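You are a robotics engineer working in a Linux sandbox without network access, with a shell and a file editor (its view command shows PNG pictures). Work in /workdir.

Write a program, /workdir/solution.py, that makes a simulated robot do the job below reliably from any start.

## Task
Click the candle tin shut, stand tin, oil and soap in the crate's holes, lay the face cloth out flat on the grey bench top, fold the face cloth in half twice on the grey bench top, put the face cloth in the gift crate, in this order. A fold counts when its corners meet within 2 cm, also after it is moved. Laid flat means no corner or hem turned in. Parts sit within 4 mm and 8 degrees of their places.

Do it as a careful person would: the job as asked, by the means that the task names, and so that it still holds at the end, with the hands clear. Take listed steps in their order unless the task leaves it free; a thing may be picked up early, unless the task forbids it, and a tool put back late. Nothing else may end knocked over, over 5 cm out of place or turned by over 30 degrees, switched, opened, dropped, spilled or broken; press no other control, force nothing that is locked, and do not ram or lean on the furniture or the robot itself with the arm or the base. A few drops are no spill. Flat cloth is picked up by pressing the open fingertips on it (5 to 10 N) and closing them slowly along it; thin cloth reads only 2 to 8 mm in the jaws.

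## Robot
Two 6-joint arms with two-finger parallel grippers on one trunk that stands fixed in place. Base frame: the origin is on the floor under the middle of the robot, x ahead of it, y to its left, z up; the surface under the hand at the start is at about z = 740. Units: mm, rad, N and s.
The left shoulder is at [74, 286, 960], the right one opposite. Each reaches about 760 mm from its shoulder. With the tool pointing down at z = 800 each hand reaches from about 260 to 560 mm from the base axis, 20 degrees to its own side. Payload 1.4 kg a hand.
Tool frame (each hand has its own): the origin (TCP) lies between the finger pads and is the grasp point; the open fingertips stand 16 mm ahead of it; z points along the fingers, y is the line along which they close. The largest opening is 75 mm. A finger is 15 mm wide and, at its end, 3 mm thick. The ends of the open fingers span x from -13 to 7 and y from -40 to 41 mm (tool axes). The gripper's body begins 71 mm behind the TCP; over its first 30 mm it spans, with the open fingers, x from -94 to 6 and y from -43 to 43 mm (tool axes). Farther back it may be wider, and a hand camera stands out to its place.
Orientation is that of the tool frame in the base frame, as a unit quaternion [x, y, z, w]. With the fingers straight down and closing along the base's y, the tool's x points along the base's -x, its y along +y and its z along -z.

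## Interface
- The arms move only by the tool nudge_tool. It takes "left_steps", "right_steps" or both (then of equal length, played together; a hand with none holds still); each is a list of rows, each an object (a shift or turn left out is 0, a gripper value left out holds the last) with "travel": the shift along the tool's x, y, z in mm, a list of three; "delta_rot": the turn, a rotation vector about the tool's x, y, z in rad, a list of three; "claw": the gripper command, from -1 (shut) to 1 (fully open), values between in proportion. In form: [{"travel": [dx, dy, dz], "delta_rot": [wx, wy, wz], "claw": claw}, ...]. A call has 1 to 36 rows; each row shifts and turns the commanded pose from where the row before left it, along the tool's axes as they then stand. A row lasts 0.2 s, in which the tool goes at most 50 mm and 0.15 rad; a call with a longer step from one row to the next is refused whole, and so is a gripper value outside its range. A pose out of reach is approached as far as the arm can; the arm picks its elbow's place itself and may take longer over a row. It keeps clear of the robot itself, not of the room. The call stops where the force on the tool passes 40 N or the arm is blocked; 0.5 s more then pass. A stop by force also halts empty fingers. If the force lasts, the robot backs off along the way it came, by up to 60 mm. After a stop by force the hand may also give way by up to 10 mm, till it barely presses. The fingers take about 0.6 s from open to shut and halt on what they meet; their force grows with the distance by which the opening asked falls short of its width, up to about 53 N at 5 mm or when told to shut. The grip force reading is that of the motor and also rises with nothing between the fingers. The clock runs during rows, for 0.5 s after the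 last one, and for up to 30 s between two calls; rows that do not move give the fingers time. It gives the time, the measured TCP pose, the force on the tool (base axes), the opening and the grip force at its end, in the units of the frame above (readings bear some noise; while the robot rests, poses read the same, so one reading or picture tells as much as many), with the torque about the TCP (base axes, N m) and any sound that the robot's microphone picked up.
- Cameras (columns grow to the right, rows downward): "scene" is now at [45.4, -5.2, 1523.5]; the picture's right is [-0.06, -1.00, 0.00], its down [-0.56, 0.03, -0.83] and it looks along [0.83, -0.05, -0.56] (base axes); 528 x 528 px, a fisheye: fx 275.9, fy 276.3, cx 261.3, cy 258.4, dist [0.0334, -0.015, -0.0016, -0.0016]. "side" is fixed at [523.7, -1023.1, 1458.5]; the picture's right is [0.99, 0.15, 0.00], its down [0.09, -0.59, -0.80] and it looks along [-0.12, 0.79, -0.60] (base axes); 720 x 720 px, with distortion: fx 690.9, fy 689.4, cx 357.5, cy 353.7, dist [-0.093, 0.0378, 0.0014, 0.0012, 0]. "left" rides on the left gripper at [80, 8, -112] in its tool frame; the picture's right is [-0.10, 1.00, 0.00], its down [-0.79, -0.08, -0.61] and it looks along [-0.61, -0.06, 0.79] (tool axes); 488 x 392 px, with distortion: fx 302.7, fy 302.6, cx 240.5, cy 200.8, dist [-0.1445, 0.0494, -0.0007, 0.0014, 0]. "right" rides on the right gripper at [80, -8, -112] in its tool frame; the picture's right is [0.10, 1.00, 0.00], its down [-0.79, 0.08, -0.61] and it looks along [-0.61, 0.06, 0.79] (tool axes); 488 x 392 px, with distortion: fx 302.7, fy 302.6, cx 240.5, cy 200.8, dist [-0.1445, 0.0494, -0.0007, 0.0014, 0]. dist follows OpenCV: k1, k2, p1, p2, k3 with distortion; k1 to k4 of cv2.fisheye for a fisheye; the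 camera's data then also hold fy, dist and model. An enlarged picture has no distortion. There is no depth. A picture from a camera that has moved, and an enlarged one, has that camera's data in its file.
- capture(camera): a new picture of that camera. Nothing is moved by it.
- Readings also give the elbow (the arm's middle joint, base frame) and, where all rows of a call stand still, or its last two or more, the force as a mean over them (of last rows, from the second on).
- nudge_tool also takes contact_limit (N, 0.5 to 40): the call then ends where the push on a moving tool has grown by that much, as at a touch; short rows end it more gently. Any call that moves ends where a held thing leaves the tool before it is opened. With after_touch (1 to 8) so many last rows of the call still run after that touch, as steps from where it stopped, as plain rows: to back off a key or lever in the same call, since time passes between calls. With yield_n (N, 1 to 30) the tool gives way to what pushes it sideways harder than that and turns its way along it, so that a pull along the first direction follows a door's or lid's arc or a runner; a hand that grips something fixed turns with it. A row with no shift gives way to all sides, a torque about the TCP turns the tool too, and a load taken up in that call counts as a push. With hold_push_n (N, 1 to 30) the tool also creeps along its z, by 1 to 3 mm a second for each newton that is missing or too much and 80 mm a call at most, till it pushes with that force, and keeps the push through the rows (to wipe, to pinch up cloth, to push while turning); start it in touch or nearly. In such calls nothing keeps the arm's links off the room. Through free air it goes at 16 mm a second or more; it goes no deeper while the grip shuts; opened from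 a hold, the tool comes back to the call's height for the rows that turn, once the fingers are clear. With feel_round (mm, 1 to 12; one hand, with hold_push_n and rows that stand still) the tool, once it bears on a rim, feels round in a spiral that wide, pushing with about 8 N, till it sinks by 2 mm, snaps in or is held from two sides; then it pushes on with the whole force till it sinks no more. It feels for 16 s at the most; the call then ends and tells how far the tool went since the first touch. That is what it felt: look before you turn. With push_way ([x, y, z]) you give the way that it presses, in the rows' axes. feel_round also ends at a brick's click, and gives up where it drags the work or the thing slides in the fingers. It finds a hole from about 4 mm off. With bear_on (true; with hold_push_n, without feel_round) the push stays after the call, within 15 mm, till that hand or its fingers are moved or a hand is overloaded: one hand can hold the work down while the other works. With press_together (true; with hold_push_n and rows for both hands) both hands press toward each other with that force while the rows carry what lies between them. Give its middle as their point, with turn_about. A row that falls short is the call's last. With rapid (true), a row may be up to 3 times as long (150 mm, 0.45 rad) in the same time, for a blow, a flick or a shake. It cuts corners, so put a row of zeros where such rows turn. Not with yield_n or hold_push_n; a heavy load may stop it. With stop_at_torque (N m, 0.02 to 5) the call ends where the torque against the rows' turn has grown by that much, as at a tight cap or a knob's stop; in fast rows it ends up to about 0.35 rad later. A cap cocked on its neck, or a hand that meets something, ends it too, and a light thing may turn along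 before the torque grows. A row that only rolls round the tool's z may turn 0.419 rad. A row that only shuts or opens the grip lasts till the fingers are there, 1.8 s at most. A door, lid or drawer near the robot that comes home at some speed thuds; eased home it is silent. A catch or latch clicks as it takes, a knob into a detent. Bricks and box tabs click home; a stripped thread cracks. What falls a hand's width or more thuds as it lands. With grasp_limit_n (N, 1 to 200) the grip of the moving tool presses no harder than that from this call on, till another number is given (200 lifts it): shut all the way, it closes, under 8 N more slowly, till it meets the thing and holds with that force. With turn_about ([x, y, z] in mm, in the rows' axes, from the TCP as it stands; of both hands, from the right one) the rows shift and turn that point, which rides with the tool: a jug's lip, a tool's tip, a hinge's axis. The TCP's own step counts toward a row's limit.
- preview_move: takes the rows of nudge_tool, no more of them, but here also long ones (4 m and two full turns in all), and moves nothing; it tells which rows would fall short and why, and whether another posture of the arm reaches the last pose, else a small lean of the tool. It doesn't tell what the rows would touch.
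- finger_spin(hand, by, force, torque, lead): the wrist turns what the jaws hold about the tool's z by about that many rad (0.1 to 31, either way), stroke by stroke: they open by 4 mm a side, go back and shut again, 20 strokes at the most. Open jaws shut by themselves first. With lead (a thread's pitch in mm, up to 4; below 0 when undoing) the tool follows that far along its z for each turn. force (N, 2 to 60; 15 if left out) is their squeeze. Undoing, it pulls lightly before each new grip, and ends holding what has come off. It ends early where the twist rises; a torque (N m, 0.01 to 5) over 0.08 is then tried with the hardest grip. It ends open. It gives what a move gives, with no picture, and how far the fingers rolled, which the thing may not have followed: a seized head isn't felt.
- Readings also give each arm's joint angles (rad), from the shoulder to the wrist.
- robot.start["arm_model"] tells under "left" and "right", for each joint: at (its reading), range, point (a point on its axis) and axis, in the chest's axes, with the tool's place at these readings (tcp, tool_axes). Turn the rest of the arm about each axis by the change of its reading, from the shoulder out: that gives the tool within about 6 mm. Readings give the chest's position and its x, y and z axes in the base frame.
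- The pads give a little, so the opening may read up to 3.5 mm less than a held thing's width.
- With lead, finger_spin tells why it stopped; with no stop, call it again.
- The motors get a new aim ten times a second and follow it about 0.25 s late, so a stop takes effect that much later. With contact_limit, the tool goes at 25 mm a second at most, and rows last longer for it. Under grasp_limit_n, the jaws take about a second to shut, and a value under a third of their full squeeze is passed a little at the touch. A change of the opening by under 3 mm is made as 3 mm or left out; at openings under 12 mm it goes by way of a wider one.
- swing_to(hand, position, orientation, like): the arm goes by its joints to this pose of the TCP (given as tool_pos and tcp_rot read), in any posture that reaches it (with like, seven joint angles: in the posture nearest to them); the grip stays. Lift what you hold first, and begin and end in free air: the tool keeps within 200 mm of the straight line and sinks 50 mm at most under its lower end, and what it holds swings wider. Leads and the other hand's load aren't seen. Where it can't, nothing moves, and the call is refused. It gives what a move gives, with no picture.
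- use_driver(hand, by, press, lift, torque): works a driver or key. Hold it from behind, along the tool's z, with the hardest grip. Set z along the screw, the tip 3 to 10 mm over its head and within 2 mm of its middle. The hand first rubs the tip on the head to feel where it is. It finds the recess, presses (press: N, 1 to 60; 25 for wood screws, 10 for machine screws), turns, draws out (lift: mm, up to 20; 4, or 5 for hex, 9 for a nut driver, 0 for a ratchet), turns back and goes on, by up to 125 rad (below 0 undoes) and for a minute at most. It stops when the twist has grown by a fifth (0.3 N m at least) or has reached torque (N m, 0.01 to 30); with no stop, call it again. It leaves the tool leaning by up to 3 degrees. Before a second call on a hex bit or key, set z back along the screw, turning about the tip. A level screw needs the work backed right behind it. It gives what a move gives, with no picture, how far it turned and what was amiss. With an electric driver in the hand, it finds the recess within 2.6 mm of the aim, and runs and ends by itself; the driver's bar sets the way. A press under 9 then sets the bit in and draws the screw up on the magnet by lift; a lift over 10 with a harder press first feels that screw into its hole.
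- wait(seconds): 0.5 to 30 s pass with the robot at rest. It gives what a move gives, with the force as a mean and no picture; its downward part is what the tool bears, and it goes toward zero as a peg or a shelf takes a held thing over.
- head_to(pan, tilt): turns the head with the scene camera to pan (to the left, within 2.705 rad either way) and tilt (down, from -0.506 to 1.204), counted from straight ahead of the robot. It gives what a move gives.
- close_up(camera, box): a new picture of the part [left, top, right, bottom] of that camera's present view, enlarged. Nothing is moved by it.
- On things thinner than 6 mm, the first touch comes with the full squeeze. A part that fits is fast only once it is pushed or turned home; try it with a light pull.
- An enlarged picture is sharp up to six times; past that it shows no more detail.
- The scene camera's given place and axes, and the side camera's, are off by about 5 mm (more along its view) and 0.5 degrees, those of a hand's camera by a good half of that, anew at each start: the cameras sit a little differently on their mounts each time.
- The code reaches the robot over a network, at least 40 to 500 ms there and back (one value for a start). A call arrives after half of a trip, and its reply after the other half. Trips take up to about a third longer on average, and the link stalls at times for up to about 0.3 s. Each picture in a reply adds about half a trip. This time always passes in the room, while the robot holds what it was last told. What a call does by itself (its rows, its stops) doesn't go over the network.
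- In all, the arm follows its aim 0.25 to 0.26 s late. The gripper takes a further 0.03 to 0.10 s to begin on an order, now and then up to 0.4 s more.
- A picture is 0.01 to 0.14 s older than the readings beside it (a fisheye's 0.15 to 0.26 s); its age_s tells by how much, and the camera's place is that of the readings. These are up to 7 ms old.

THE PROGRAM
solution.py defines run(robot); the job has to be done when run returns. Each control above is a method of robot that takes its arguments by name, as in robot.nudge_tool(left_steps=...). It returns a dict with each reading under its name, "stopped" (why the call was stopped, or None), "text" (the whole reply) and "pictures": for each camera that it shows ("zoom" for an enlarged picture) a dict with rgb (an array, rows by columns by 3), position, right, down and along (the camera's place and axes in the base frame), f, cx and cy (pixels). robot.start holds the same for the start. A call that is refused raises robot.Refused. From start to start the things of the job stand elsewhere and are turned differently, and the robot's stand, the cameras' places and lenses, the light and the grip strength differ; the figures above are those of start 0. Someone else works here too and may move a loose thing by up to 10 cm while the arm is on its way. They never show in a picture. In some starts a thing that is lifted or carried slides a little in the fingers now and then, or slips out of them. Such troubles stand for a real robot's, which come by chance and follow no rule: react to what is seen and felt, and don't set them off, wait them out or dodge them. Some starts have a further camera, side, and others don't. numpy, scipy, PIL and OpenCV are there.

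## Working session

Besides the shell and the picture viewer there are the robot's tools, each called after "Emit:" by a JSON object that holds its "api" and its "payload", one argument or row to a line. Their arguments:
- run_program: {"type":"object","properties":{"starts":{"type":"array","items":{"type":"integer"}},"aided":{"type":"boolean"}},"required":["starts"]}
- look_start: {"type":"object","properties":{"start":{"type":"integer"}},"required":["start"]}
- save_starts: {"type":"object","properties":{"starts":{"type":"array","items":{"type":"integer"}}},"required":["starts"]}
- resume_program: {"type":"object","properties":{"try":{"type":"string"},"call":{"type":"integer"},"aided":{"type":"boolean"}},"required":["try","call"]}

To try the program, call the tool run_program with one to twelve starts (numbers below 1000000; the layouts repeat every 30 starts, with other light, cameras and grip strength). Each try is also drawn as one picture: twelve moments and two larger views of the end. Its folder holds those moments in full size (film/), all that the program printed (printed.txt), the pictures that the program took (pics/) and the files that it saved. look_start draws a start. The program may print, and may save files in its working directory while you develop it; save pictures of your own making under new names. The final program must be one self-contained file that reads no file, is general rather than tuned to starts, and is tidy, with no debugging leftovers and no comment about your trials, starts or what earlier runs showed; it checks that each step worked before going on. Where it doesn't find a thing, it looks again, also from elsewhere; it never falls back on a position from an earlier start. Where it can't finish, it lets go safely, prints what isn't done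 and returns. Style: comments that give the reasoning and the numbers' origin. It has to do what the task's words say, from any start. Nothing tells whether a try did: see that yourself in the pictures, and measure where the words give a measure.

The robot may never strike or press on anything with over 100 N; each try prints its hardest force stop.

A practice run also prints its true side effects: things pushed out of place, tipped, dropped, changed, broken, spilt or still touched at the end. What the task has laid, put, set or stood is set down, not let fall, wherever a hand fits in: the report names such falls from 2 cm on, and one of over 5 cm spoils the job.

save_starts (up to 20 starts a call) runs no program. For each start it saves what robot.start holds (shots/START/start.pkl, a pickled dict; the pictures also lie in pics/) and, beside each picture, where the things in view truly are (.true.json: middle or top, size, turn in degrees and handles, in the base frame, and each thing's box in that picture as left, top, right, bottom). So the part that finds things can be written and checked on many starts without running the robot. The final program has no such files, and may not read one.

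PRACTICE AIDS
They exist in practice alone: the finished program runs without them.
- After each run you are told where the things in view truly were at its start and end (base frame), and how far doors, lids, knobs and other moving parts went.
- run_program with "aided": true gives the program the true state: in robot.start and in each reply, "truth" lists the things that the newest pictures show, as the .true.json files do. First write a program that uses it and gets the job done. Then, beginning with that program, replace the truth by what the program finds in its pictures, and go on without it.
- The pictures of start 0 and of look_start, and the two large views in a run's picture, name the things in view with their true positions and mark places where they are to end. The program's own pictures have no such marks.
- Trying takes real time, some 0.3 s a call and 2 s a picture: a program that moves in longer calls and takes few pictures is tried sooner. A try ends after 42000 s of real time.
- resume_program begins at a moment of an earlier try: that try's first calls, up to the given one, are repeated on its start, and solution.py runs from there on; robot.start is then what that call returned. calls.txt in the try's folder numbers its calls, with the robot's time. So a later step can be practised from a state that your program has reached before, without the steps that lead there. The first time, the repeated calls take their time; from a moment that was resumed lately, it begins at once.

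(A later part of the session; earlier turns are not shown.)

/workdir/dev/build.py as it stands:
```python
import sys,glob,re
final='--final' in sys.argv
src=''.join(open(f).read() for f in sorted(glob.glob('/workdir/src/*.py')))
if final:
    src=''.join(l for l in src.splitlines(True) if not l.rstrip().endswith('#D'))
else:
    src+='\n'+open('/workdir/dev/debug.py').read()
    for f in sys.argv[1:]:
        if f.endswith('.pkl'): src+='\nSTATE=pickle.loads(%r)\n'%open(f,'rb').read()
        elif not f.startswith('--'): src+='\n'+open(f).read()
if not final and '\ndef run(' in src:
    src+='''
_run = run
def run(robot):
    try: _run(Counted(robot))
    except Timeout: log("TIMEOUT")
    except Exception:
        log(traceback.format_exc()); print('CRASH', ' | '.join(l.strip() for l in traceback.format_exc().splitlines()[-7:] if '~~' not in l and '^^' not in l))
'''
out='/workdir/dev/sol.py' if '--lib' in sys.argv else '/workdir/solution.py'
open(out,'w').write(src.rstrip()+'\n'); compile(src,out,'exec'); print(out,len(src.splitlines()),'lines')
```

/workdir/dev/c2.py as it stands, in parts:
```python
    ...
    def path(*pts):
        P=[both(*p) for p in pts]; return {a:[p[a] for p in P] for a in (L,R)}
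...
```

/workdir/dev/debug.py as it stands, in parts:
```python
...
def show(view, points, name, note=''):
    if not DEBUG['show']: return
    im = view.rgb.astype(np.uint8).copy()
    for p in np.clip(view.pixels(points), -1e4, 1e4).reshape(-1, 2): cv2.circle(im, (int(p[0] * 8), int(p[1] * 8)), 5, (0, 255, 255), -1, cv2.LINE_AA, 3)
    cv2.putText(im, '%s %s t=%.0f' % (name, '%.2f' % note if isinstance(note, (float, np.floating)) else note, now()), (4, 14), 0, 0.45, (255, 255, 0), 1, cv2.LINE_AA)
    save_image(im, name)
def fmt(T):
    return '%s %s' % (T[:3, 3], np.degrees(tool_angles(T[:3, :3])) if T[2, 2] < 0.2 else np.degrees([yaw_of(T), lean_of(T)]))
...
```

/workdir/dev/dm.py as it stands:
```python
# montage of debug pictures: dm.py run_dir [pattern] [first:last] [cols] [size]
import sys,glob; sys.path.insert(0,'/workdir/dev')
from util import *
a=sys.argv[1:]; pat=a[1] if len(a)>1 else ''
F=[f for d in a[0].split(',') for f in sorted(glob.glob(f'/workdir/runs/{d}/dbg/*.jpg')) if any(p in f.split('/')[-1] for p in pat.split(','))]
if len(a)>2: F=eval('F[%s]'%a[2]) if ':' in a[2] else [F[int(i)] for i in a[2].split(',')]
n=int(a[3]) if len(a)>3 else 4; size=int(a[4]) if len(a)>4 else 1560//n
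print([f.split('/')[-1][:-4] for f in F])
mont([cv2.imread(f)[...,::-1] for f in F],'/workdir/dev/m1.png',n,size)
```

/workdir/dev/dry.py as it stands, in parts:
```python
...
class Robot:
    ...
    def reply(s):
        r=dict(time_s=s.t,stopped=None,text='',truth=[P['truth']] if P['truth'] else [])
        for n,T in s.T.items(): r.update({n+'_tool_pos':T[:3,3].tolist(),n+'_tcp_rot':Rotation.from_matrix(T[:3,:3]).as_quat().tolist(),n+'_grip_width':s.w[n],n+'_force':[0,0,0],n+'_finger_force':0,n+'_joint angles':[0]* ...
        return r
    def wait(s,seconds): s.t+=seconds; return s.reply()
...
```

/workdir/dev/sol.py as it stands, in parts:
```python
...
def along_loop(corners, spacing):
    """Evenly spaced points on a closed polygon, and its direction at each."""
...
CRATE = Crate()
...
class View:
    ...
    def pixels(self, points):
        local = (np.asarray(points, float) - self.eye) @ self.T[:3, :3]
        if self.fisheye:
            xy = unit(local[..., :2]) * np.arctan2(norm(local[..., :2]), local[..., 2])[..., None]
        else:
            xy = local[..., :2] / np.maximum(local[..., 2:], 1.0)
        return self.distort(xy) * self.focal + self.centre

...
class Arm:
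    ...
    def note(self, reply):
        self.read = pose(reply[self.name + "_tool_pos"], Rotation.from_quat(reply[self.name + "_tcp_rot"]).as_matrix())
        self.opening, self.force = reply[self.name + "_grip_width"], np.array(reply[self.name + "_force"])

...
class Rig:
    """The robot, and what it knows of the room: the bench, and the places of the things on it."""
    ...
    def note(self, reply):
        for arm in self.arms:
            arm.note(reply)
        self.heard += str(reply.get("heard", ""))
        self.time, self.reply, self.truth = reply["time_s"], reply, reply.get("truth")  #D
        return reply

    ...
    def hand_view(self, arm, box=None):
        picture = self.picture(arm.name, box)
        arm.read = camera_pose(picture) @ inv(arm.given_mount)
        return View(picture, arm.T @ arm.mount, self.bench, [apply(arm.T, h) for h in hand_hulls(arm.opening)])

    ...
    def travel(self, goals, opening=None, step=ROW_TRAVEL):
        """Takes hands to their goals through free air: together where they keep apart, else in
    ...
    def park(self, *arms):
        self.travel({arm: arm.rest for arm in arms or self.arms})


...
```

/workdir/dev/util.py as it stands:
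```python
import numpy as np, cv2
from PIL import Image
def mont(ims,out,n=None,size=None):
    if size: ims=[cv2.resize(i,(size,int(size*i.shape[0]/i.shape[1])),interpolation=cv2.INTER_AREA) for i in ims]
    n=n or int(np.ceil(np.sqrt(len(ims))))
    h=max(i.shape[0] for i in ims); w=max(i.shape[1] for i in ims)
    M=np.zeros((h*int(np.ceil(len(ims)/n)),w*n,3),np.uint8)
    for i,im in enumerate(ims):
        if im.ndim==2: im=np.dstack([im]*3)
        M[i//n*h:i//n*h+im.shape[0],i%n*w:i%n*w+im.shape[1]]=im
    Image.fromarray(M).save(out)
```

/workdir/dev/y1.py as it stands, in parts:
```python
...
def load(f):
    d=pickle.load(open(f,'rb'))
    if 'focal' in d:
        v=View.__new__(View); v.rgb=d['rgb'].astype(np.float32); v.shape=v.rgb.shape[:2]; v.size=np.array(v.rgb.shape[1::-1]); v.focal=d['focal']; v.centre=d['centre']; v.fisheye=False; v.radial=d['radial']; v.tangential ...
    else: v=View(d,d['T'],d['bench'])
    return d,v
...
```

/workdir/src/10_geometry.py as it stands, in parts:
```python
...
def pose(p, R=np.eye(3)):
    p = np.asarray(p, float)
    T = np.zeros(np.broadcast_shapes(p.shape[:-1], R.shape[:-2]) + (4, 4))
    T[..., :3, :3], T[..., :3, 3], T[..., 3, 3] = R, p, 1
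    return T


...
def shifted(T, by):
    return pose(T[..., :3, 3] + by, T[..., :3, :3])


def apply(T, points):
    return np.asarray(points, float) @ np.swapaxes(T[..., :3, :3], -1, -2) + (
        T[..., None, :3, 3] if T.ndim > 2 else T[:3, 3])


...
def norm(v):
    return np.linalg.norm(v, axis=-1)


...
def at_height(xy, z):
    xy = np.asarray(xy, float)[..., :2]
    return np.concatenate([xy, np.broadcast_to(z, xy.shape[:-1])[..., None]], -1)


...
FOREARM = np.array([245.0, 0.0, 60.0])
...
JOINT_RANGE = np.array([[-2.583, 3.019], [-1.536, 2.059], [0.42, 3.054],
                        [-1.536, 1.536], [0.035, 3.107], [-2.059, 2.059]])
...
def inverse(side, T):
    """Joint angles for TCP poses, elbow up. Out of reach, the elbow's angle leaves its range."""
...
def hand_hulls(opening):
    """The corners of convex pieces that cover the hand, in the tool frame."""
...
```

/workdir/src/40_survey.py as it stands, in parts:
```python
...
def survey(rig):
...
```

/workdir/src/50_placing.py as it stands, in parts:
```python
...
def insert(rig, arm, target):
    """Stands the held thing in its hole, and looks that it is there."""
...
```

```bash
cd /workdir; grep -n -B12 -A3 "CHANCE 0.00" runs/037_start72/log.txt | head -24 | cut -c1-250; ls runs/037_start72/dbg | tr '\n' ' ' | cut -c1-1500; cat dev/y1.py | head -30
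```

```text
241- 861.2 SEEN1 [[-1, 2], [-2, 4], [-10, 5], [-2, 4]]
242- 861.2 CHECKPOINT half2 call 385
243- 861.2 carry [('left', [90.0, 0.0])] [448.6 280.7 740. ] [-86.6   0. ] -> [458.   56.5 740. ] [-86.6   0. ] 0.00 rows 16
244- 861.2   T f2 before [35.6] [[2, 1, 4], [3, -4, 15], [-286, 4, 14], [-292, 1, 3]] [[-340, -20, 101]]
245- 869.9   T f2 down [47.7] [[2, 1, 4], [3, -4, 15], [-286, 4, 14], [-292, 1, 3]] [[-278, -70, 15]]
246- 878.8 pinch 0 48.00 left [448.5 277.  759.2] [ 3.3 -0.2 -1.4] off [-0.  -4.1  3.2] w 8.40 [-0.2  0.   9.6]
247- 878.8   T f2 pinched [8.4] [[-2, 1, 4], [-1, -5, 15], [-293, -10, 21], [-297, -12, 5]] [[-274, -71, 3]]
248- 883.3   T f2 laid [7.8] [[-2, 1, 4], [-1, -4, 14], [-73, -5, 51], [-81, -10, 37]] [[-56, -73, 33]]
249- 891.9 CLOTH area 0.26 sides [149. 149. 144. 145.] true 0.27 [25. 11.  9. 12.] 778.00
250- 891.9 extent [153.1 158.7] 0.26
251- 891.9   T f2 after [44.0] [[-2, 1, 3], [-1, -4, 13], [-5, 0, 20], [-16, 1, 24]] RES [[1, -5], [-3, -1], [-14, 0]] SPREAD 16
252- 891.9 look down right 0.95
253: 897.3 CHANCE 0.00 [[19, -46], [18, -52], [16, -5], [0, 0]] env [19, 1]
254- 897.3 CHECKPOINT quarter2 call 397
255- 897.3 VAR3 0 0
256- 903.7 crate [ 513.8 -181.3  740. ] [-178.2    0. ] 0.92 moved [0.2 0.1]
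257- 903.7 carry [('right', [90.0, 29.0])] [483.6 118.7 752. ] [-86.6   0. ] -> [ 551.1 -160.1  745. ] [-88.2   0. ] 0.28 rows 43
258- 903.7   T st before [48.0] [[112, 47, -9], [113, 42, 1], [109, 46, 8], [98, 47, 12]] [[595, -425, 240]]
259- 912.0   T st down [75.0] [[112, 47, -9], [113, 42, 1], [109, 46, 8], [98, 47, 12]] [[-3, 2, 26]]
260- 917.7 pinch 0 75.00 right [490.4 120.  767.5] [ 2.8 36.9 -0.6] off [16.4  1.6 -0.6] w 13.90 [-0.8  1.1 11.6]
261- 917.7   T st pinched [13.9] [[91, 59, -9], [92, 55, -1], [88, 59, 7], [75, 59, 10]] [[-1, 16, 3]]
262- 928.5   T st laid [13.6] [[78, 44, 5], [75, 46, 11], [75, 47, 18], [59, 56, 21]] [[-4, 3, 23]]
263- 954.5   T st opened [74.1] [[378, 93, -3], [376, 97, 4], [378, 96, 12], [363, 106, 14]] [[272, 60, 6]]
264- 961.2 CLOTH area 0.22 sides [137. 143. 122. 136.] true 0.24 [24.  7. 10. 17.] 785.00
001_bench.jpg 002_crate.jpg 003_crate.jpg 004_crate.jpg 005_crate.jpg 006_crate.jpg 007_crate.jpg 008_crate.jpg 009_crate.jpg 010_crate.jpg 011_crate.jpg 012_crate.jpg 013_crate.jpg 014_crate.jpg 015_bench.jpg 016_crate.jpg 017_oil.jpg 018_soap.jpg 019_open_tin.jpg 020_lid.jpg 021_lid.jpg 022_lid.jpg 023_lid.jpg 024_lid.jpg 025_lid.jpg 026_lid.jpg 027_lid.jpg 028_lid.jpg 029_open_tin.jpg 030_crate.jpg 031_oil.jpg 032_tin.jpg 033_crate.jpg 034_tin.jpg 035_tin.jpg 036_tin.jpg 037_tin.jpg 038_tin.jpg 039_tin.jpg 040_tin.jpg 041_crate.jpg 042_oil.jpg 043_tin.jpg 044_tin.jpg 045_tin.jpg 046_tin.jpg 047_tin.jpg 048_tin.jpg 049_tin.jpg 050_crate.jpg 051_crate.jpg 052_crate.jpg 053_tin.jpg 054_tin.jpg 055_crate.jpg 056_oil.jpg 057_oil.jpg 058_oil.jpg 059_oil.jpg 060_oil.jpg 061_oil.jpg 062_oil.jpg 063_oil.jpg 064_crate.jpg 065_crate.jpg 066_oil.jpg 067_oil.jpg 068_crate.jpg 069_soap.jpg 070_soap.jpg 071_soap.jpg 072_soap.jpg 073_soap.jpg 074_soap.jpg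 075_soap.jpg 076_crate.jpg 077_crate.jpg 078_crate.jpg 079_soap.jpg 080_soap.jpg 081_crate.jpg 082_crate.jpg 083_crate.jpg 084_crate.jpg 085_cloth.jpg 085_cloth.pkl 086_cloth.jpg 086_cloth.pkl 087_cloth.jpg 087_cloth.pkl 088_cloth.jpg 088_cloth.pkl 089_cloth.jpg 089_cloth.pkl 090_f1_hand.jpg 090_f1_hand.pkl 091_f1_hand.jpg 091_f1_hand.pkl 092_f1_down.jpg 092_f1_down.pkl 093_f1_down.jpg 093_f1_down.pkl 094_crate.jpg 095_cloth.jpg 095_cloth.pkl 096_cloth.jpg 096_cloth.pkl 097_f1_hand.jpg 097_f1_hand.pkl 098_f1_hand.jpg 098_f1_hand.pkl 099_
import sys,glob,pickle; sys.path.insert(0,'/workdir/dev')
from sol import *
def load(f):
    d=pickle.load(open(f,'rb'))
    if 'focal' in d:
        v=View.__new__(View); v.rgb=d['rgb'].astype(np.float32); v.shape=v.rgb.shape[:2]; v.size=np.array(v.rgb.shape[1::-1]); v.focal=d['focal']; v.centre=d['centre']; v.fisheye=False; v.radial=d['radial']; v.tangential=d['tangential']; v.T=d['T']; v.bench=d['bench']; v.screens=[]
    else: v=View(d,d['T'],d['bench'])
    return d,v
if __name__=='__main__':
  for r in sorted(glob.glob('/workdir/runs/026_start*')):
    A=sorted(glob.glob(r+'/dbg/*.pkl'))
    for i,a in enumerate(A):
        if 'f1_hand' in a and 'f1_hand' in A[i+1]:
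            d0,v0=load(A[i-1]); dl,_=load(a); dr,_=load(A[i+1]); d1,v1=load(A[i+2])
            o=Outline(v0); cs=near_first(o); idx=[int(np.argmin(norm(d0['C'][:,:2]-q))) for q in cs]
            F=edge_frame(cs[3],cs[2]); L=lambda p:apply(inv(F),p)
            look=L(dl['C'][idx]); end=L(d1['C'][idx]); seen=L(at_height([dl['corner'],dr['corner']],740))
            o1=Outline(v1,2); q=L(at_height(near_first(o1),740)); rim=L(at_height(o1.rim,740))
            W=[end[k,0]-rim[abs(rim[:,1]-end[k,1]+25*np.sign(end[k,1]))<10,0].min() for k in (3,2)]
            e=[end[0,0]-end[3,0],end[1,0]-end[2,0]]
            tips=L(np.array([fingertips(T) for T in dl['arms']]))
            print(r[-7:],'see err',ints(seen[:,:2]-look[[3,2],:2]),'bottom moved',ints((end-look)[[3,2],:2]),'hand at look',ints(tips[:,0]-look[[3,2],0]),'W',ints(W),'e',ints(e),'e+2W',ints(np.array(e)+2*np.array(W)))
```

```bash
cd /workdir; ls runs/037_start72/dbg | grep q_down.pkl; python3 - <<'E'
import sys,glob; sys.path.insert(0,'/workdir/dev')
from y1 import *
fs=sorted(glob.glob('runs/037_start72/dbg/*q_down.pkl')); ims=[]
for f in fs[2:4]:
    d,v=load(f); im=np.ascontiguousarray(v.rgb.astype(np.uint8))
    print(d['top'],d['envelope'],d['guess'],d['C'].round(0).tolist(),d['stack'][0].round(0).tolist(),d['arm'])
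    for p,c in ((d['top'],(255,0,0)),(d['envelope'],(0,255,0)),(d['guess'],(0,0,255))): cv2.circle(im,tuple(int(x) for x in v.pixels(at_height(p,760))),5,c,2)
    for p in d['C']: cv2.circle(im,tuple(int(x) for x in v.pixels(p)),3,(255,255,0),-1)
    ims.append(cv2.resize(im,(450,450)))
cv2.imwrite('dev/m1.png',np.hstack(ims)[...,::-1])
E
```

```text
102_q_down.pkl
105_q_down.pkl
117_q_down.pkl
120_q_down.pkl
[580.2  42.9] [582.3  23.7] [535.4  13.2] [[536.0, 24.0, 764.0], [537.0, 10.0, 743.0], [532.0, 9.0, 753.0], [536.0, 13.0, 760.0]] [[536.0, 17.0], [529.0, 18.0], [531.0, 9.0], [534.0, 27.0]] right
[ 649.3 -247.3] [ 651.  -262.5] [ 599.6 -251.2] [[612.0, -240.0, 765.0], [600.0, -253.0, 749.0], [603.0, -251.0, 755.0], [602.0, -254.0, 764.0]] [[593.0, -257.0], [587.0, -259.0], [634.0, -260.0], [645.0, -239.0]] right
```

View /workdir/dev/m1.png

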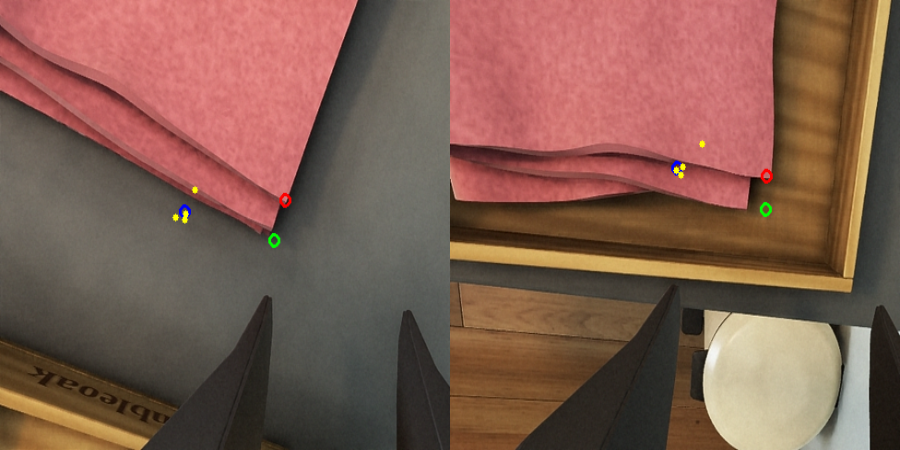

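```bash
cd /workdir; python3 - <<'E'
import sys,glob; sys.path.insert(0,'/workdir/dev')
from y1 import *
for f in sorted(glob.glob('runs/037_start*/dbg/*q_down.pkl')):
    d,v=load(f); side=1 if d['arm']=='left' else -1; T=d['arms'][side<0]
    C=d['C']; e=d['top']-C[np.argmin(norm(C[:,:2]-d['guess'])-C[:,2]*10),:2]
    print(f[14:16],f[-14:-11],d['arm'],inverse(side,T).round(2),e.round(0),(d['envelope']-d['guess']).round(0))
E
grep -n "def inverse" -A28 src/10_geometry.py; grep -n JOINT_RANGE src/10_geometry.py | head -2; grep -h -i "calib\|errors" runs/037_start72/log.txt | cut -c1-250
```

```text
66 108 right [0.2 0.8 1.2 0.8 1.2 1.5] [-1.  1.] [ 6. -2.]
66 111 right [-0.6  0.8  1.2  1.1  1.2  1.1] [-3. -1.] [-1. -9.]
68 171 right [0.4 1.1 0.8 1.  1.3 1.8] [-5. -3.] [ 5. -3.]
68 174 right [ 0.4  1.1  0.8  0.6  1.8 -1.7] [-4. -3.] [  6. -12.]
68 195 left [0.2 1.1 0.7 1.1 1.3 1.7] [-3.  3.] [9. 5.]
68 198 right [ 0.3  1.1  0.9  0.5  1.8 -1.7] [-3.  2.] [ 5. -4.]
72 102 right [0.4 1.  0.9 1.1 1.3 1.8] [-1.  2.] [11. -3.]
72 105 right [-0.1  1.3  0.2  1.4  1.2  1.4] [23. -4.] [ 32. -11.]
72 117 right [0.3 1.4 0.2 1.2 1.2 1.5] [44. 19.] [47. 11.]
72 120 right [-0.1  1.3  0.2  1.4  1.2  1.4] [48.  6.] [ 51. -11.]
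73 089 right [0.4 1.1 0.8 0.9 1.3 1.8] [-4.  2.] [ 2. -3.]
73 092 right [ 0.3  1.1  0.7  1.2  1.8 -1.7] [-4.  3.] [4. 4.]
73 105 right [0.3 1.1 0.8 1.  1.2 1.5] [-1.  2.] [10. -2.]
73 108 right [ 0.3  1.   1.   1.1  1.8 -1.7] [-3. -1.] [16. -8.]
80 078 right [0.3 1.  1.  0.9 1.2 1.5] [1. 2.] [15. -2.]
80 081 right [-0.6  1.2  0.6  1.2  1.2  1.4] [ 1. -5.] [  4. -17.]
80 100 right [0.3 1.  0.9 1.  1.2 1.5] [-4.  1.] [10. -7.]
80 103 right [-0.1  1.1  0.7  1.2  1.8 -1.7] [-2. -1.] [  2. -16.]
82 097 right [0.2 1.  0.8 1.  1.2 1.5] [-2.  4.] [8. 2.]
82 100 right [-0.9  1.1  0.8  1.2  1.2  1.2] [-0. -5.] [-22. -21.]
82 111 right [0.2 0.9 1.1 0.9 1.2 1.5] [-3.  4.] [5. 1.]
82 114 right [-0.9  1.1  0.8  1.2  1.2  1.2] [-8. -7.] [-4. -9.]
84 113 right [0.3 0.8 1.4 0.8 1.2 1.5] [-5. -1.] [-3. -7.]
84 134 right [0.4 0.7 1.5 0.9 1.3 1.8] [-3. -0.] [-1. -8.]
84 139 right [-0.1  1.   0.9  1.1  1.2  1.4] [ 1. -4.] [  7. -18.]
88 083 right [0.2 1.1 0.8 1.1 1.3 1.7] [-1.  0.] [ -2. -18.]
88 086 right [-0.4  0.8  1.3  1.2  1.2  1. ] [-7. -0.] [ -3. -12.]
88 102 right [0.3 1.  0.9 1.  1.2 1.5] [1. 3.] [12. -1.]
88 105 right [-0.4  0.8  1.3  1.2  1.2  1. ] [15. -9.] [ -0. -16.]
95 060 right [0.3 1.1 0.7 1.1 1.2 1.5] [1. 2.] [9. 0.]
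95 063 right [-0.5  1.1  0.6  1.1  1.3  1.7] [-1. -2.] [  3. -12.]
95 075 right [0.2 0.9 1.1 0.9 1.2 1.5] [-0.  2.] [-2. -8.]
95 078 right [-0.1  0.9  1.   1.   1.8 -1.9] [-5. -1.] [ -6. -12.]
155:def inverse(side, T):
156-    """Joint angles for TCP poses, elbow up. Out of reach, the elbow's angle leaves its range."""
157-    R = T[..., :3, :3] @ FINGERS_DOWN
158-    centre = T[..., :3, 3] - R @ WRIST_TO_TCP - arm_base(side)
159-    swing = bearing(centre)
160-    M = turn(2, -swing) @ R
161-    pitch = np.arctan2(M[..., 0, 2], M[..., 2, 2])
162-    out = norm(centre[..., :2]) - 20 + WRIST_DROP * np.sin(pitch)
163-    up = centre[..., 2] + WRIST_DROP * np.cos(pitch)
164-    a, b, wanted = UPPER_ARM, norm(FOREARM), np.hypot(out, up)
165-    d = np.clip(wanted, 20, a + b - 1e-6)
166-    q1 = np.pi / 2 - np.arctan2(up, out) - np.arccos((a * a + d * d - b * b) / (2 * a * d))
167-    q2 = np.pi + np.arctan2(FOREARM[2], FOREARM[0]) - np.arccos((a * a + b * b - d * d) / (2 * a * b))
168-    q2 = q2 - np.maximum(wanted - d, 0) / 1000
169-    return np.stack([-side * swing, q1, q2, pitch - q1 - q2 + np.pi,
170-                     np.pi / 2 + side * np.arcsin(np.clip(-M[..., 1, 2], -1, 1)),
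171-                     side * np.arctan2(M[..., 1, 0], M[..., 1, 1])], -1)
172-
173-
174-# ------------------------------------------------------------------ shapes
175-# The gripper in its tool frame: the task's figures, with the finger's taper read off a side view.
176-# A finger's front edge is at x = 6; by height z, where its back edge lies and how thick it is.
177-FINGER_Z = np.array([-66.0, -56.0, -44.0, -32.0, -10.0, 16.0])
178-FINGER_BACK = np.array([-94.0, -94.0, -62.0, -48.0, -28.0, -6.0])
179-FINGER_THICK = np.array([25.0, 25.0, 21.0, 16.0, 7.0, 3.0])
180-FINGERTIP = 16.0
181-WIDE_OPEN = 75.0
182-
183-
136:JOINT_RANGE = np.array([[-2.583, 3.019], [-1.536, 2.059], [0.42, 3.054],
```

```bash
cd /workdir; python3 - <<'E'
import sys,glob,pickle; sys.path.insert(0,'/workdir/dev')
from y1 import *
np.set_printoptions(precision=3,suppress=True,linewidth=200)
s=pickle.load(open('runs/037_start72/state_quarter2.pkl','rb')); print(s.keys())
for k,v in s.items():
    if 'err' in k or 'arm' in k: print(k,v)
d,v=load('runs/037_start72/dbg/117_q_down.pkl'); print(d.keys()); print(d['arms'][1]); print(d['T']); print(d.get('position'),d.get('along'))
E
grep -n "" runs/037_start72/calls.txt | sed -n 392,398p | cut -c1-400; head -12 runs/037_start72/log.txt | cut -c1-250; grep -n "stop:" runs/037_start72/log.txt | cut -c1-250
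```

```text
dict_keys(['n', 'arms', 'head_error', 'bench', 'places', 'cloth', 'head_picture', 'extra', 'time', 'more'])
arms [{'name': 'left', 'side': 1, 'errors': array([  0.015,   0.015,   0.004,  -0.063,   0.044,   0.03 , -13.827,  -0.585,   8.039,  -3.054,  -1.048,   1.053,   0.005,   0.   ,  -0.003]), 'read': array([[ -0.183,  -0.982,   0.045, 106.3  ],
       [ -0.982,   0.185,   0.043, 484.   ],
       [ -0.05 ,  -0.037,  -0.998, 997.3  ],
       [  0.   ,   0.   ,   0.   ,   1.   ]]), 'opening': 44.0, 'force': array([1.1, 0.6, 0.7]), 'lens': {'position': array([ 246.8,  229.6, 1074.4]), 'right': array([0.101, 0.995, 0.003]), 'down': array([ 0.786, -0.082,  0.613]), 'along': array([ 0.61 , -0.059, -0.79 ]), 'f': 302.7, 'cx': 240.5, 'cy': 200.8, 'fy': 302.6, 'dist': array([-0.144,  0.049, -0.001,  0.001,  0.   ]), 'model': 'radial', 'age_s': 0.084, 'rgb': array([[[0, 0, 0]]], dtype=uint8)}, 'given_mount': array([[  -0.097,   -0.787,   -0.609,   80.206],
       [   0.995,   -0.075,   -0.061,    7.549],
       [   0.003,   -0.612,    0.791, -111.716],
       [   0.   ,    0.   ,    0.   ,    1.   ]]), 'held': None, 'grip': array([[-0.708, -0.706,  0.007, -0.961],
       [-0.706,  0.708,  0.003, -0.042],
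       [-0.008, -0.003, -1.   , 53.433],
       [ 0.   ,  0.   ,  0.   ,  1.   ]]), 'balks': 0, 'limits': []}, {'name': 'right', 'side': -1, 'errors': array([-0.022,  0.014, -0.003,  0.086, -0.03 , -0.04 , 15.673, -0.612, -0.843,  5.007, -2.639,  3.209, -0.008,  0.003,  0.001]), 'read': array([[ -0.493,   0.84 ,   0.228, 586.524],
       [  0.808,   0.344,   0.479,  19.42 ],
       [  0.324,   0.421,  -0.847, 883.831],
       [  0.   ,   0.   ,   0.   ,   1.   ]]), 'opening': 48.0, 'force': array([-3.7, -1.3, -0.9]), 'lens': {'position': array([ 193.6,  -18. , 1074.4]), 'right': array([-0.102,  0.995,  0.008]), 'down': array([0.786, 0.076, 0.614]), 'along': array([ 0.61 ,  0.069, -0.789]), 'f': 302.7, 'cx': 240.5, 'cy': 200.8, 'fy': 302.6, 'dist': array([-0.144,  0.049, -0.001,  0.001,  0.   ]), 'model': 'radial', 'age_s': 0.081, 'rgb': array([[[0, 0, 0]]], dtype=uint8)}, 'given_mount': array([[   0.098,   -0.786,   -0.61 ,   79.936],
       [   0.995,    0.078,    0.06 ,   -8.391],
       [   0.   ,   -0.613,    0.79 , -111.172],
       [   0.   ,    0.   ,    0.   ,    1.   ]]), 'held': None, 'grip': array([[ 0.002, -1.   , -0.016,  1.628],
       [-1.   , -0.002, -0.012,  0.449],
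       [ 0.012,  0.016, -1.   , 36.111],
       [ 0.   ,  0.   ,  0.   ,  1.   ]]), 'balks': 0, 'limits': []}]
head_error [-0.903  1.564 -2.61  -0.003  0.004  0.005]
dict_keys(['rgb', 'focal', 'centre', 'radial', 'tangential', 'T', 'bench', 'crate', 'C', 'arms', 'openings', 'envelope', 'top', 'u', 'w', 'stack', 'idx', 'arm', 'extent', 'guess'])
[[ -0.484   0.863   0.147 588.53 ]
 [  0.802   0.37    0.47    3.854]
 [  0.351   0.345  -0.871 871.374]
 [  0.      0.      0.      1.   ]]
[[  0.81    0.353   0.468 530.878]
 [  0.446  -0.889  -0.102  16.912]
 [  0.38    0.292  -0.878 991.612]
 [  0.      0.      0.      1.   ]]
None None
392:392 890.8 s nudge_tool
393:393 891.9 s wait
394:394 892.0 s capture
395:395 892.2 s close_up
396:396 897.3 s nudge_tool
397:397 897.4 s close_up
398:398 902.6 s nudge_tool
   6.5 adjust: cost 0.06 of 42
  12.8 sight left [ 303.9  280.  1101. ] [-82.5  34.4  21.7] crate [ 607.4 -127.9  741.7] [-157.7    2.4] 0.90 [1. 1.]
  12.8 adjust: cost 2.10 of 54
  16.0 sight left [ 607.8  224.1 1012.8] [-84.1  43.7  19.1] crate [636.4 -96.1 745.8] [-155.5    0.4] 0.90 [1. 1.]
  16.0 adjust: cost 4.03 of 66
  18.5 sight left [ 464.9   13.4 1018.6] [-51.7  24.8   7.2] crate [639.1 -96.6 742.7] [-155.1    0.4] 0.92 [0. 0.]
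  18.5 adjust: cost 7.10 of 72
  20.7 sight left [ 321.3   56.3 1008.8] [-42.1  38.2 -20.9] crate [ 637.7 -100.8  740.7] [-155.3    0.2] 0.90 [1. 1.]
  20.7 adjust: cost 8.15 of 84
  23.7 sight left [ 208.9   93.2 1084.7] [ 5.4 35.2 -9.7] crate [636.5 -95.5 737.3] [-155.2    0.6] 0.87 [1. 1.]
  23.7 adjust: cost 11.07 of 96
  31.6 sight right [ 376.5 -451.  1065.5] [ 48.2  35.  -18.5] crate [ 651.4 -139.3  744. ] [-156.9    4.6] 0.83 [1. 0.]
134: 461.1    gather stop: stopped in row 9 (left hand): the held thing left the tool; the commanded pose is now the measured o ['[382.6 307.  758.9] [87.6 -0.4 -0.6]', '[370.   43.5 762.5] [88.2 14.3 -0.3]']
152: 503.8    gather stop: stopped in row 8 (right hand): the held thing left the tool; the commanded pose is now the measured  ['[492.4  30.  765.8] [87.5 18.   0.5]', '[505.9 288.5 757.9] [-92.5  -0.7  -0. ]']
```

```bash
cd /workdir; python3 - <<'E'
import sys,glob,pickle; sys.path.insert(0,'/workdir/dev')
from y1 import *
np.set_printoptions(precision=3,suppress=True,linewidth=200)
s=pickle.load(open('runs/037_start72/state_quarter2.pkl','rb')); a=s['arms'][1]
print(inverse(-1,a['read'])); print(JOINT_RANGE.T, np.pi+np.arctan2(FOREARM[2],FOREARM[0])-np.pi)
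for f in ('102','105','117','120'):
    d,v=load('runs/037_start72/dbg/%s_q_down.pkl'%f); T=d['arms'][1]; e=a['errors']
    print(f,inverse(-1,shifted(T,-e[6:9]))-e[:6], d['T'][:3,3], d['top'], d['C'][np.argmax(d['C'][:,2])])
E
ls runs/037_start72/pics | tail -400 | grep -n "" | sed -n 1,3p; sed -n 130,154p src/10_geometry.py
```

```text
[0.381 1.218 0.488 1.004 1.202 1.563]
[[-2.583 -1.536  0.42  -1.536  0.035 -2.059]
 [ 3.019  2.059  3.054  1.536  3.107  2.059]] 0.2401710078601731
102 [0.432 0.905 1.04  0.954 1.321 1.847] [498.397  28.977 990.205] [507.467  28.434] [508.085  26.62  767.   ]
105 [-0.135  1.094  0.68   1.077  1.253  1.398] [ 586.74  -246.07   990.923] [ 619.179 -255.841] [ 596.552 -251.475  771.   ]
117 [0.381 1.218 0.488 1.004 1.202 1.563] [530.878  16.912 991.612] [580.185  42.871] [536.183  23.544 764.   ]
120 [-0.131  1.137  0.592  1.113  1.256  1.394] [ 591.189 -244.595  991.284] [ 649.268 -247.316] [ 611.615 -239.572  765.   ]
1:000_left.json
2:000_left.png
3:000_right.json
# upper arm upright and the fingers down. `side` is +1 for the left arm and -1 for the right.
UPPER_ARM = 264.0
FOREARM = np.array([245.0, 0.0, 60.0])
WRIST_DROP = 74.0                           # from the wrist's pitch axis to its centre
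WRIST_TO_TCP = np.array([-44.0, 0.0, -166.3])
# The elbow is straight at 0.24 rad; stopping at 0.42 keeps away from that singularity.
JOINT_RANGE = np.array([[-2.583, 3.019], [-1.536, 2.059], [0.42, 3.054],
                        [-1.536, 1.536], [0.035, 3.107], [-2.059, 2.059]])


def arm_base(side):
    return np.array([60.0, 300.0 * side, 960.0])


def forward(side, q):
    """The poses of shoulder, elbow, forearm's end and TCP at the joint angles q."""
    q = np.moveaxis(np.asarray(q, float), -1, 0)
    base = pose(arm_base(side), turn(2, -side * q[0]))
    shoulder = base @ pose([20, 0, 0], turn(1, q[1]))
    elbow = shoulder @ pose([0, 0, UPPER_ARM], turn(1, q[2] - np.pi / 2))
    wrist = elbow @ pose(FOREARM, turn(1, q[3] - np.pi / 2))
    flange = wrist @ pose([0, 0, -WRIST_DROP], turn(0, side * (q[4] - np.pi / 2)) @ turn(2, side * q[5]))
    return shoulder, elbow, wrist, flange @ pose(WRIST_TO_TCP, FINGERS_DOWN)
```

```bash
cd /workdir; python3 - <<'E'
import sys,glob,pickle,json; sys.path.insert(0,'/workdir/dev')
from y1 import *
np.set_printoptions(precision=3,suppress=True,linewidth=200)
ims=[]
for f in ('105','120'):
    d,v=load('runs/037_start72/dbg/%s_q_down.pkl'%f); T=d['arms'][1]; im=np.ascontiguousarray(v.rgb.astype(np.uint8))
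    for l in CRATE.lines[:2]: cv2.polylines(im,[np.int32(v.pixels(apply(d['crate'],along_loop(l,8)[0])))],True,(0,255,0),1)
    for h in hand_hulls(d['openings'][1])[:]: cv2.polylines(im,[cv2.convexHull(np.int32(v.pixels(apply(T,h))))],True,(0,255,255),1)
    for p in d['C']: cv2.circle(im,tuple(int(x) for x in v.pixels(p)),3,(255,255,0),-1)
    ims.append(cv2.resize(im,(450,450))); print(v.focal,v.centre,v.size)
cv2.imwrite('dev/m1.png',np.hstack(ims)[...,::-1])
E
ls runs/037_start72/pics/*.json | tail -12; grep -n "look down\|hold\|seat \|gripped" runs/037_start72/log.txt | tail -22 | cut -c1-160
```

```text
[416.9 416.9] [370.8 307. ] [488 392]
[414.9 414.9] [368.9 305.4] [488 392]
runs/037_start72/pics/437_zoom.json
runs/037_start72/pics/439_zoom.json
runs/037_start72/pics/442_zoom.json
runs/037_start72/pics/443_scene.json
runs/037_start72/pics/455_scene.json
runs/037_start72/pics/456_zoom.json
runs/037_start72/pics/458_zoom.json
runs/037_start72/pics/461_zoom.json
runs/037_start72/pics/462_scene.json
runs/037_start72/pics/464_right.json
runs/037_start72/pics/475_zoom.json
runs/037_start72/pics/476_scene.json
67: 152.8 seat crate 0.95 shift [-2.7  1.1 -3.5] [0.1 0.7]
76: 179.6 gripped oil 27.00 off [-0.3  0.  -0.3] [1.5 1.1 1.2]
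77: 181.0 hold oil 0.45 shift [-0.6  1.8 -0.8] lean 1.30 [0.3 1.3 1.7]
78: 184.2 hold oil 0.76 shift [ 1.4 -0.1  0.7] lean 0.43 [0.3 1.1 1.4]
79: 184.2 seat crate 0.94 shift [-0.8 -1.6 -1.9] [0.1 0.6]
80: 186.6 seat crate 0.95 shift [-2.5 -1.3 -3.5] [-0.   0.7]
87: 212.3 gripped soap 33.20 off [ 0.2  0.2 -1.1] [1.1 0.8 1.5]
88: 213.7 hold soap 0.67 shift [-1.4  0.7 -0.6] lean 0.84 [0.1 0.2 0.2]
89: 216.8 hold soap 0.78 shift [-0.1 -0.2 -0.3] lean 0.45 [0.1 0.1 0.2]
90: 216.8 seat crate 0.90 shift [-0.6 -0.9 -0.8] [-0.   0.5]
91: 219.0 seat crate 0.89 shift [-2.9  0.7 -2.6] [0.1 0.8]
93: 220.2 seat crate 0.90 shift [-3.1  0.7 -2.2] [0.1 0.8]
141: 477.0 look down left 0.01
142: 477.0 look down right 4.29
168: 562.1 look down left 0.01
169: 562.1 look down right 4.29
183: 594.9 look down right 0.03
199: 654.5 look down right 0.47
237: 859.0 look down left 0.01
238: 859.0 look down right 3.11
252: 891.9 look down right 0.95
267: 961.2 look down right 0.47
```

View /workdir/dev/m1.png

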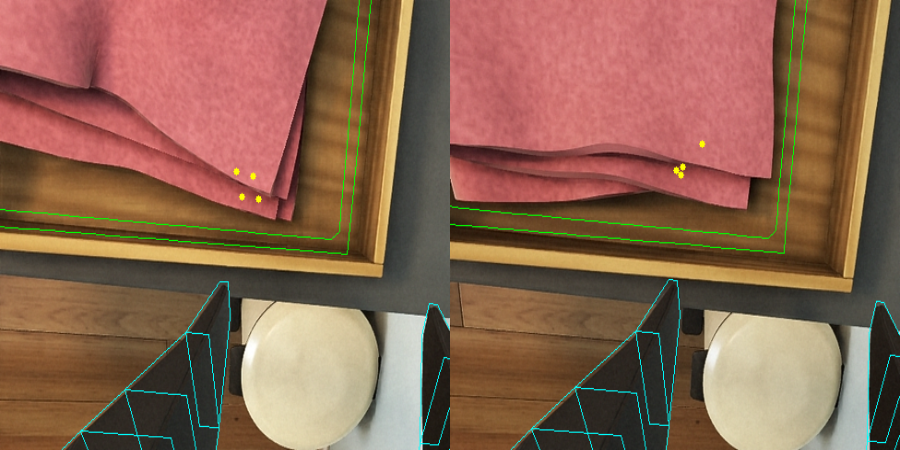

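```bash
cd /workdir; python3 - <<'E'
import sys,pickle; sys.path.insert(0,'/workdir/dev')
from y1 import *
Ts=[load('runs/037_start72/dbg/%s_q_down.pkl'%f)[0]['arms'][1].round(5).tolist() for f in ('117','120')]
open('dev/p1.py','w').write('''TS=%s
def run(robot):
    rig=Rig(robot); survey(rig); arm=rig.arms[1]; print(arm.errors.round(3).tolist(), robot.start['chest position'], robot.start['chest axes'])
    for T in np.array(TS):
        T=pose(T[:3,3],Rotation.from_matrix(T[:3,:3]).as_matrix()); rig.park(); rig.travel({arm:shifted(T,(-2,0,0))})
        for k in range(3):
            print(rig.time,fmt(arm.read),fmt(arm.T),rig.reply['right_joint angles'],inverse(-1,arm.read).round(3).tolist())
            v=rig.hand_view(arm); print('   ',fmt(arm.read)); show(v,np.vstack([apply(rig.places[CRATE],along_loop(l,12)[0]) for l in CRATE.lines[:1]]),'p')
            rig.note(robot.wait(seconds=.5))
''' % Ts)
E
sed -n 1,50p dev/debug.py | grep -n "def show" -A10; python3 dev/build.py dev/p1.py
```

```text
17:def show(view, points, name, note=''):
18-    if not DEBUG['show']: return
19-    im = view.rgb.astype(np.uint8).copy()
20-    for p in np.clip(view.pixels(points), -1e4, 1e4).reshape(-1, 2): cv2.circle(im, (int(p[0] * 8), int(p[1] * 8)), 5, (0, 255, 255), -1, cv2.LINE_AA, 3)
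21-    cv2.putText(im, '%s %s t=%.0f' % (name, '%.2f' % note if isinstance(note, (float, np.floating)) else note, now()), (4, 14), 0, 0.45, (255, 255, 0), 1, cv2.LINE_AA)
22-    save_image(im, name)
23-def fmt(T):
24-    return '%s %s' % (T[:3, 3], np.degrees(tool_angles(T[:3, :3])) if T[2, 2] < 0.2 else np.degrees([yaw_of(T), lean_of(T)]))
25-def true_thing(T, name):
26-    for t in T or []:
27-        if t['name'].endswith(name) and 'centre' in t: return t
/workdir/solution.py 2972 lines
```

Emit:
{"api": "run_program", "payload": {
  "starts": [72],
  "aided": true
}}

```text
start 72: the program ran to its end; ended at 69 s after 56 calls; force stops 0; side effects: none; picture: runs/040_start72/film.png
truly, at the start (base frame, mm): gift crate middle [627.0, -98.0, 760.0], turned -155.0 degrees; copper candle tin middle [426.0, 204.0, 765.0], turned -79.0 degrees; bath oil bottle middle [335.0, -213.0, 778.0], turned -165.0 degrees; soap cube middle [355.0, -113.0, 757.0], turned -174.0 degrees; copper tin lid middle [371.0, 88.0, 746.0], turned 46.0 degrees; face cloth middle [500.0, 220.0, 766.0], its own corners [[536.0, 276.0, 744.0], [456.0, 228.0, 744.0], [464.0, 70.0, 743.0], [547.0, 277.0, 743.0]], 27% lying open; grey bench top top [573.0, 250.0, 740.0], turned -90.0 degrees; gift crate top [661.0, -82.0, 745.0], turned -155.0 degrees
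truly, at the end (base frame, mm): gift crate middle [627.0, -98.0, 760.0], turned -155.0 degrees; copper candle tin middle [426.0, 204.0, 765.0], turned -79.0 degrees; bath oil bottle middle [335.0, -213.0, 778.0], turned -165.0 degrees; soap cube middle [355.0, -113.0, 757.0], turned -174.0 degrees; copper tin lid middle [371.0, 88.0, 746.0], turned 46.0 degrees; face cloth middle [500.0, 220.0, 766.0], its own corners [[536.0, 276.0, 744.0], [456.0, 228.0, 744.0], [464.0, 70.0, 743.0], [547.0, 277.0, 743.0]], 27% lying open; grey bench top top [573.0, 250.0, 740.0], turned -90.0 degrees; gift crate top [661.0, -82.0, 745.0], turned -155.0 degrees
[-0.023, 0.012, -0.002, 0.086, -0.032, -0.041, 15.452, -0.127, -0.66, 5.044, -2.68, 3.342, -0.008, 0.003, 0.0] [-0.1, 0.1, 959.9] [[1.0, -0.0004, 0.0], [0.0004, 1.0, 0.0], [0.0, 0.0, 1.0]]
52.9 [586.8  23.4 890.6] [-58.  -18.4  28. ] [589.    7.6 878.3] [-58.1 -20.   23.2] [0.387, 1.18, 0.0, 0.546, 0.956, 1.208, 1.566] [0.388, 1.178, 0.549, 0.955, 1.208, 1.566]
    [586.1  23.8 888.2] [-57.9 -18.4  27.6]
54.1 [584.3  23.8 887.3] [-58.1 -18.6  27. ] [586.4   8.  875.3] [-58.3 -20.2  22.3] [0.391, 1.189, 0.0, 0.536, 0.972, 1.208, 1.566] [0.39, 1.192, 0.528, 0.978, 1.208, 1.565]
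    [584.7  23.9 887.9] [-58.  -18.5  27.1]
55.3 [584.4  23.9 887.4] [-58.1 -18.6  27. ] [586.5   8.1 875.4] [-58.3 -20.2  22.3] [0.391, 1.189, 0.0, 0.534, 0.972, 1.208, 1.566] [0.39, 1.194, 0.524, 0.98, 1.208, 1.565]
    [584.7  23.9 888. ] [-58.  -18.5  27.2]
65.6 [ 629.5 -275.5  873.7] [-81.5 -13.8  20.5] [ 624.6 -281.7  865.4] [-81.4 -16.3  16.1] [-0.12, 1.086, 0.0, 0.717, 1.04, 1.26, 1.393] [-0.12, 1.085, 0.718, 1.041, 1.258, 1.394]
    [ 629.8 -275.4  874.1] [-81.4 -13.7  20.5]
66.8 [ 630.  -275.5  875.1] [-81.4 -13.6  20.7] [ 625.1 -281.7  866.7] [-81.2 -16.1  16.2] [-0.119, 1.086, 0.0, 0.712, 1.044, 1.26, 1.393] [-0.119, 1.085, 0.713, 1.044, 1.26, 1.392]
    [ 630.7 -275.9  875.5] [-81.4 -13.6  20.7]
68.0 [ 630.1 -275.5  875.1] [-81.4 -13.6  20.7] [ 625.2 -281.7  866.7] [-81.2 -16.1  16.2] [-0.119, 1.086, 0.0, 0.712, 1.044, 1.26, 1.393] [-0.119, 1.086, 0.711, 1.044, 1.26, 1.392]
    [ 630.7 -275.9  875.5] [-81.4 -13.6  20.7]
```

```bash
cd /workdir; python3 dev/dm.py 040_start72 _p 0:6 3 330
```

```text
['016_p', '017_p', '018_p', '019_p', '020_p', '021_p']
```

View /workdir/dev/m1.png

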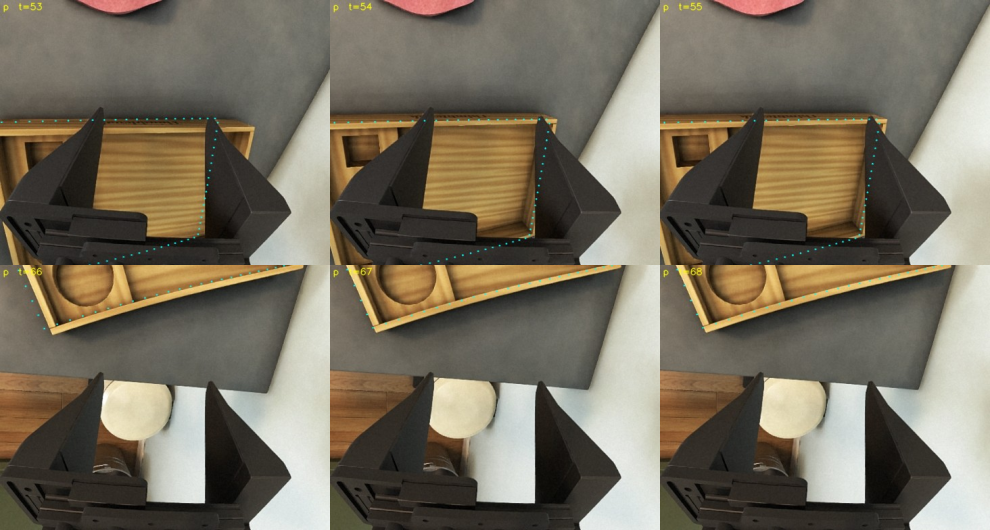

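```bash
cd /workdir; grep -n "def look_round" -A62 src/45_finding.py; cat dev/ed.py; grep -n "hand_view\|hand_close_view" src/40*.py
```

```text
141:def look_round(rig, wanted):
142-    """Brings the places of the crate and of the wanted things up to date, since someone may have
143-    moved them. What the head cannot see, the hands look for. Gives the things that are not found."""
144-    rig.park()
145-    rig.note(rig.robot.wait(seconds=0.5))
146-    track_crate(rig)
147-    view = rig.overview()
148-    rig.cloth = Outline(view).solids()
149-    for thing in wanted:
150-        if thing in rig.places and not is_seated(rig, thing) and not still_there(rig, view, thing):
151-            del rig.places[thing]
152-    identify(rig, view, rig.close_view, wanted)
153-    rig.places.update({thing: seat_of(rig, thing) for thing in wanted
154-                       if thing.name in HOLES and thing not in rig.places and shows_in_hole(rig, thing)})
155-    if set(wanted) - set(rig.places):
156-        grid = np.stack(np.meshgrid(*[np.arange(30 - half, half - 20, 40) for half in BENCH]), -1).reshape(-1, 2)
157-        points = apply(rig.bench, at_height(grid, 5))
158-        points = points[np.min([norm(points - arm_base(side)) for side in (1, -1)], 0) < 780]
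159-        sight = points + np.linspace(0.03, 0.3, 20)[:, None, None] * (view.eye - points)
160-        behind = distance(sight, OWN_BODY + rig.things() + rig.cloth).min(0) < 30
161-        for arm, T in lookouts(rig, points[behind]):
162-            rig.travel({arm: T, rig.other(arm): rig.other(arm).rest}, WIDE_OPEN)
163-            identify(rig, rig.hand_view(arm), lambda spot, half: rig.hand_close_view(arm, spot, half), wanted)
164-            if not set(wanted) - set(rig.places):
165-                break
166-    return [thing for thing in wanted if thing not in rig.places]
def sub(f,a,b,n=1):
    f='/workdir/'+(f if '/' in f else 'src/'+f+'.py'); s=open(f).read(); assert s.count(a)>=1,(f,a); open(f,'w').write(s.replace(a,b) if n==0 else s.replace(a,b,n))
def cut(f,a,b,new):
    """replace from the start of a up to the start of b (None: the end)"""
    f='/workdir/'+(f if '/' in f else 'src/'+f+'.py'); s=open(f).read(); i=s.index(a); j=len(s) if b is None else s.index(b,i+1); open(f,'w').write(s[:i]+new+s[j:])
144:            view = rig.hand_view(arm)
147:            view = rig.hand_view(arm, view.box(apply(T, CRATE.middle), 210))
```

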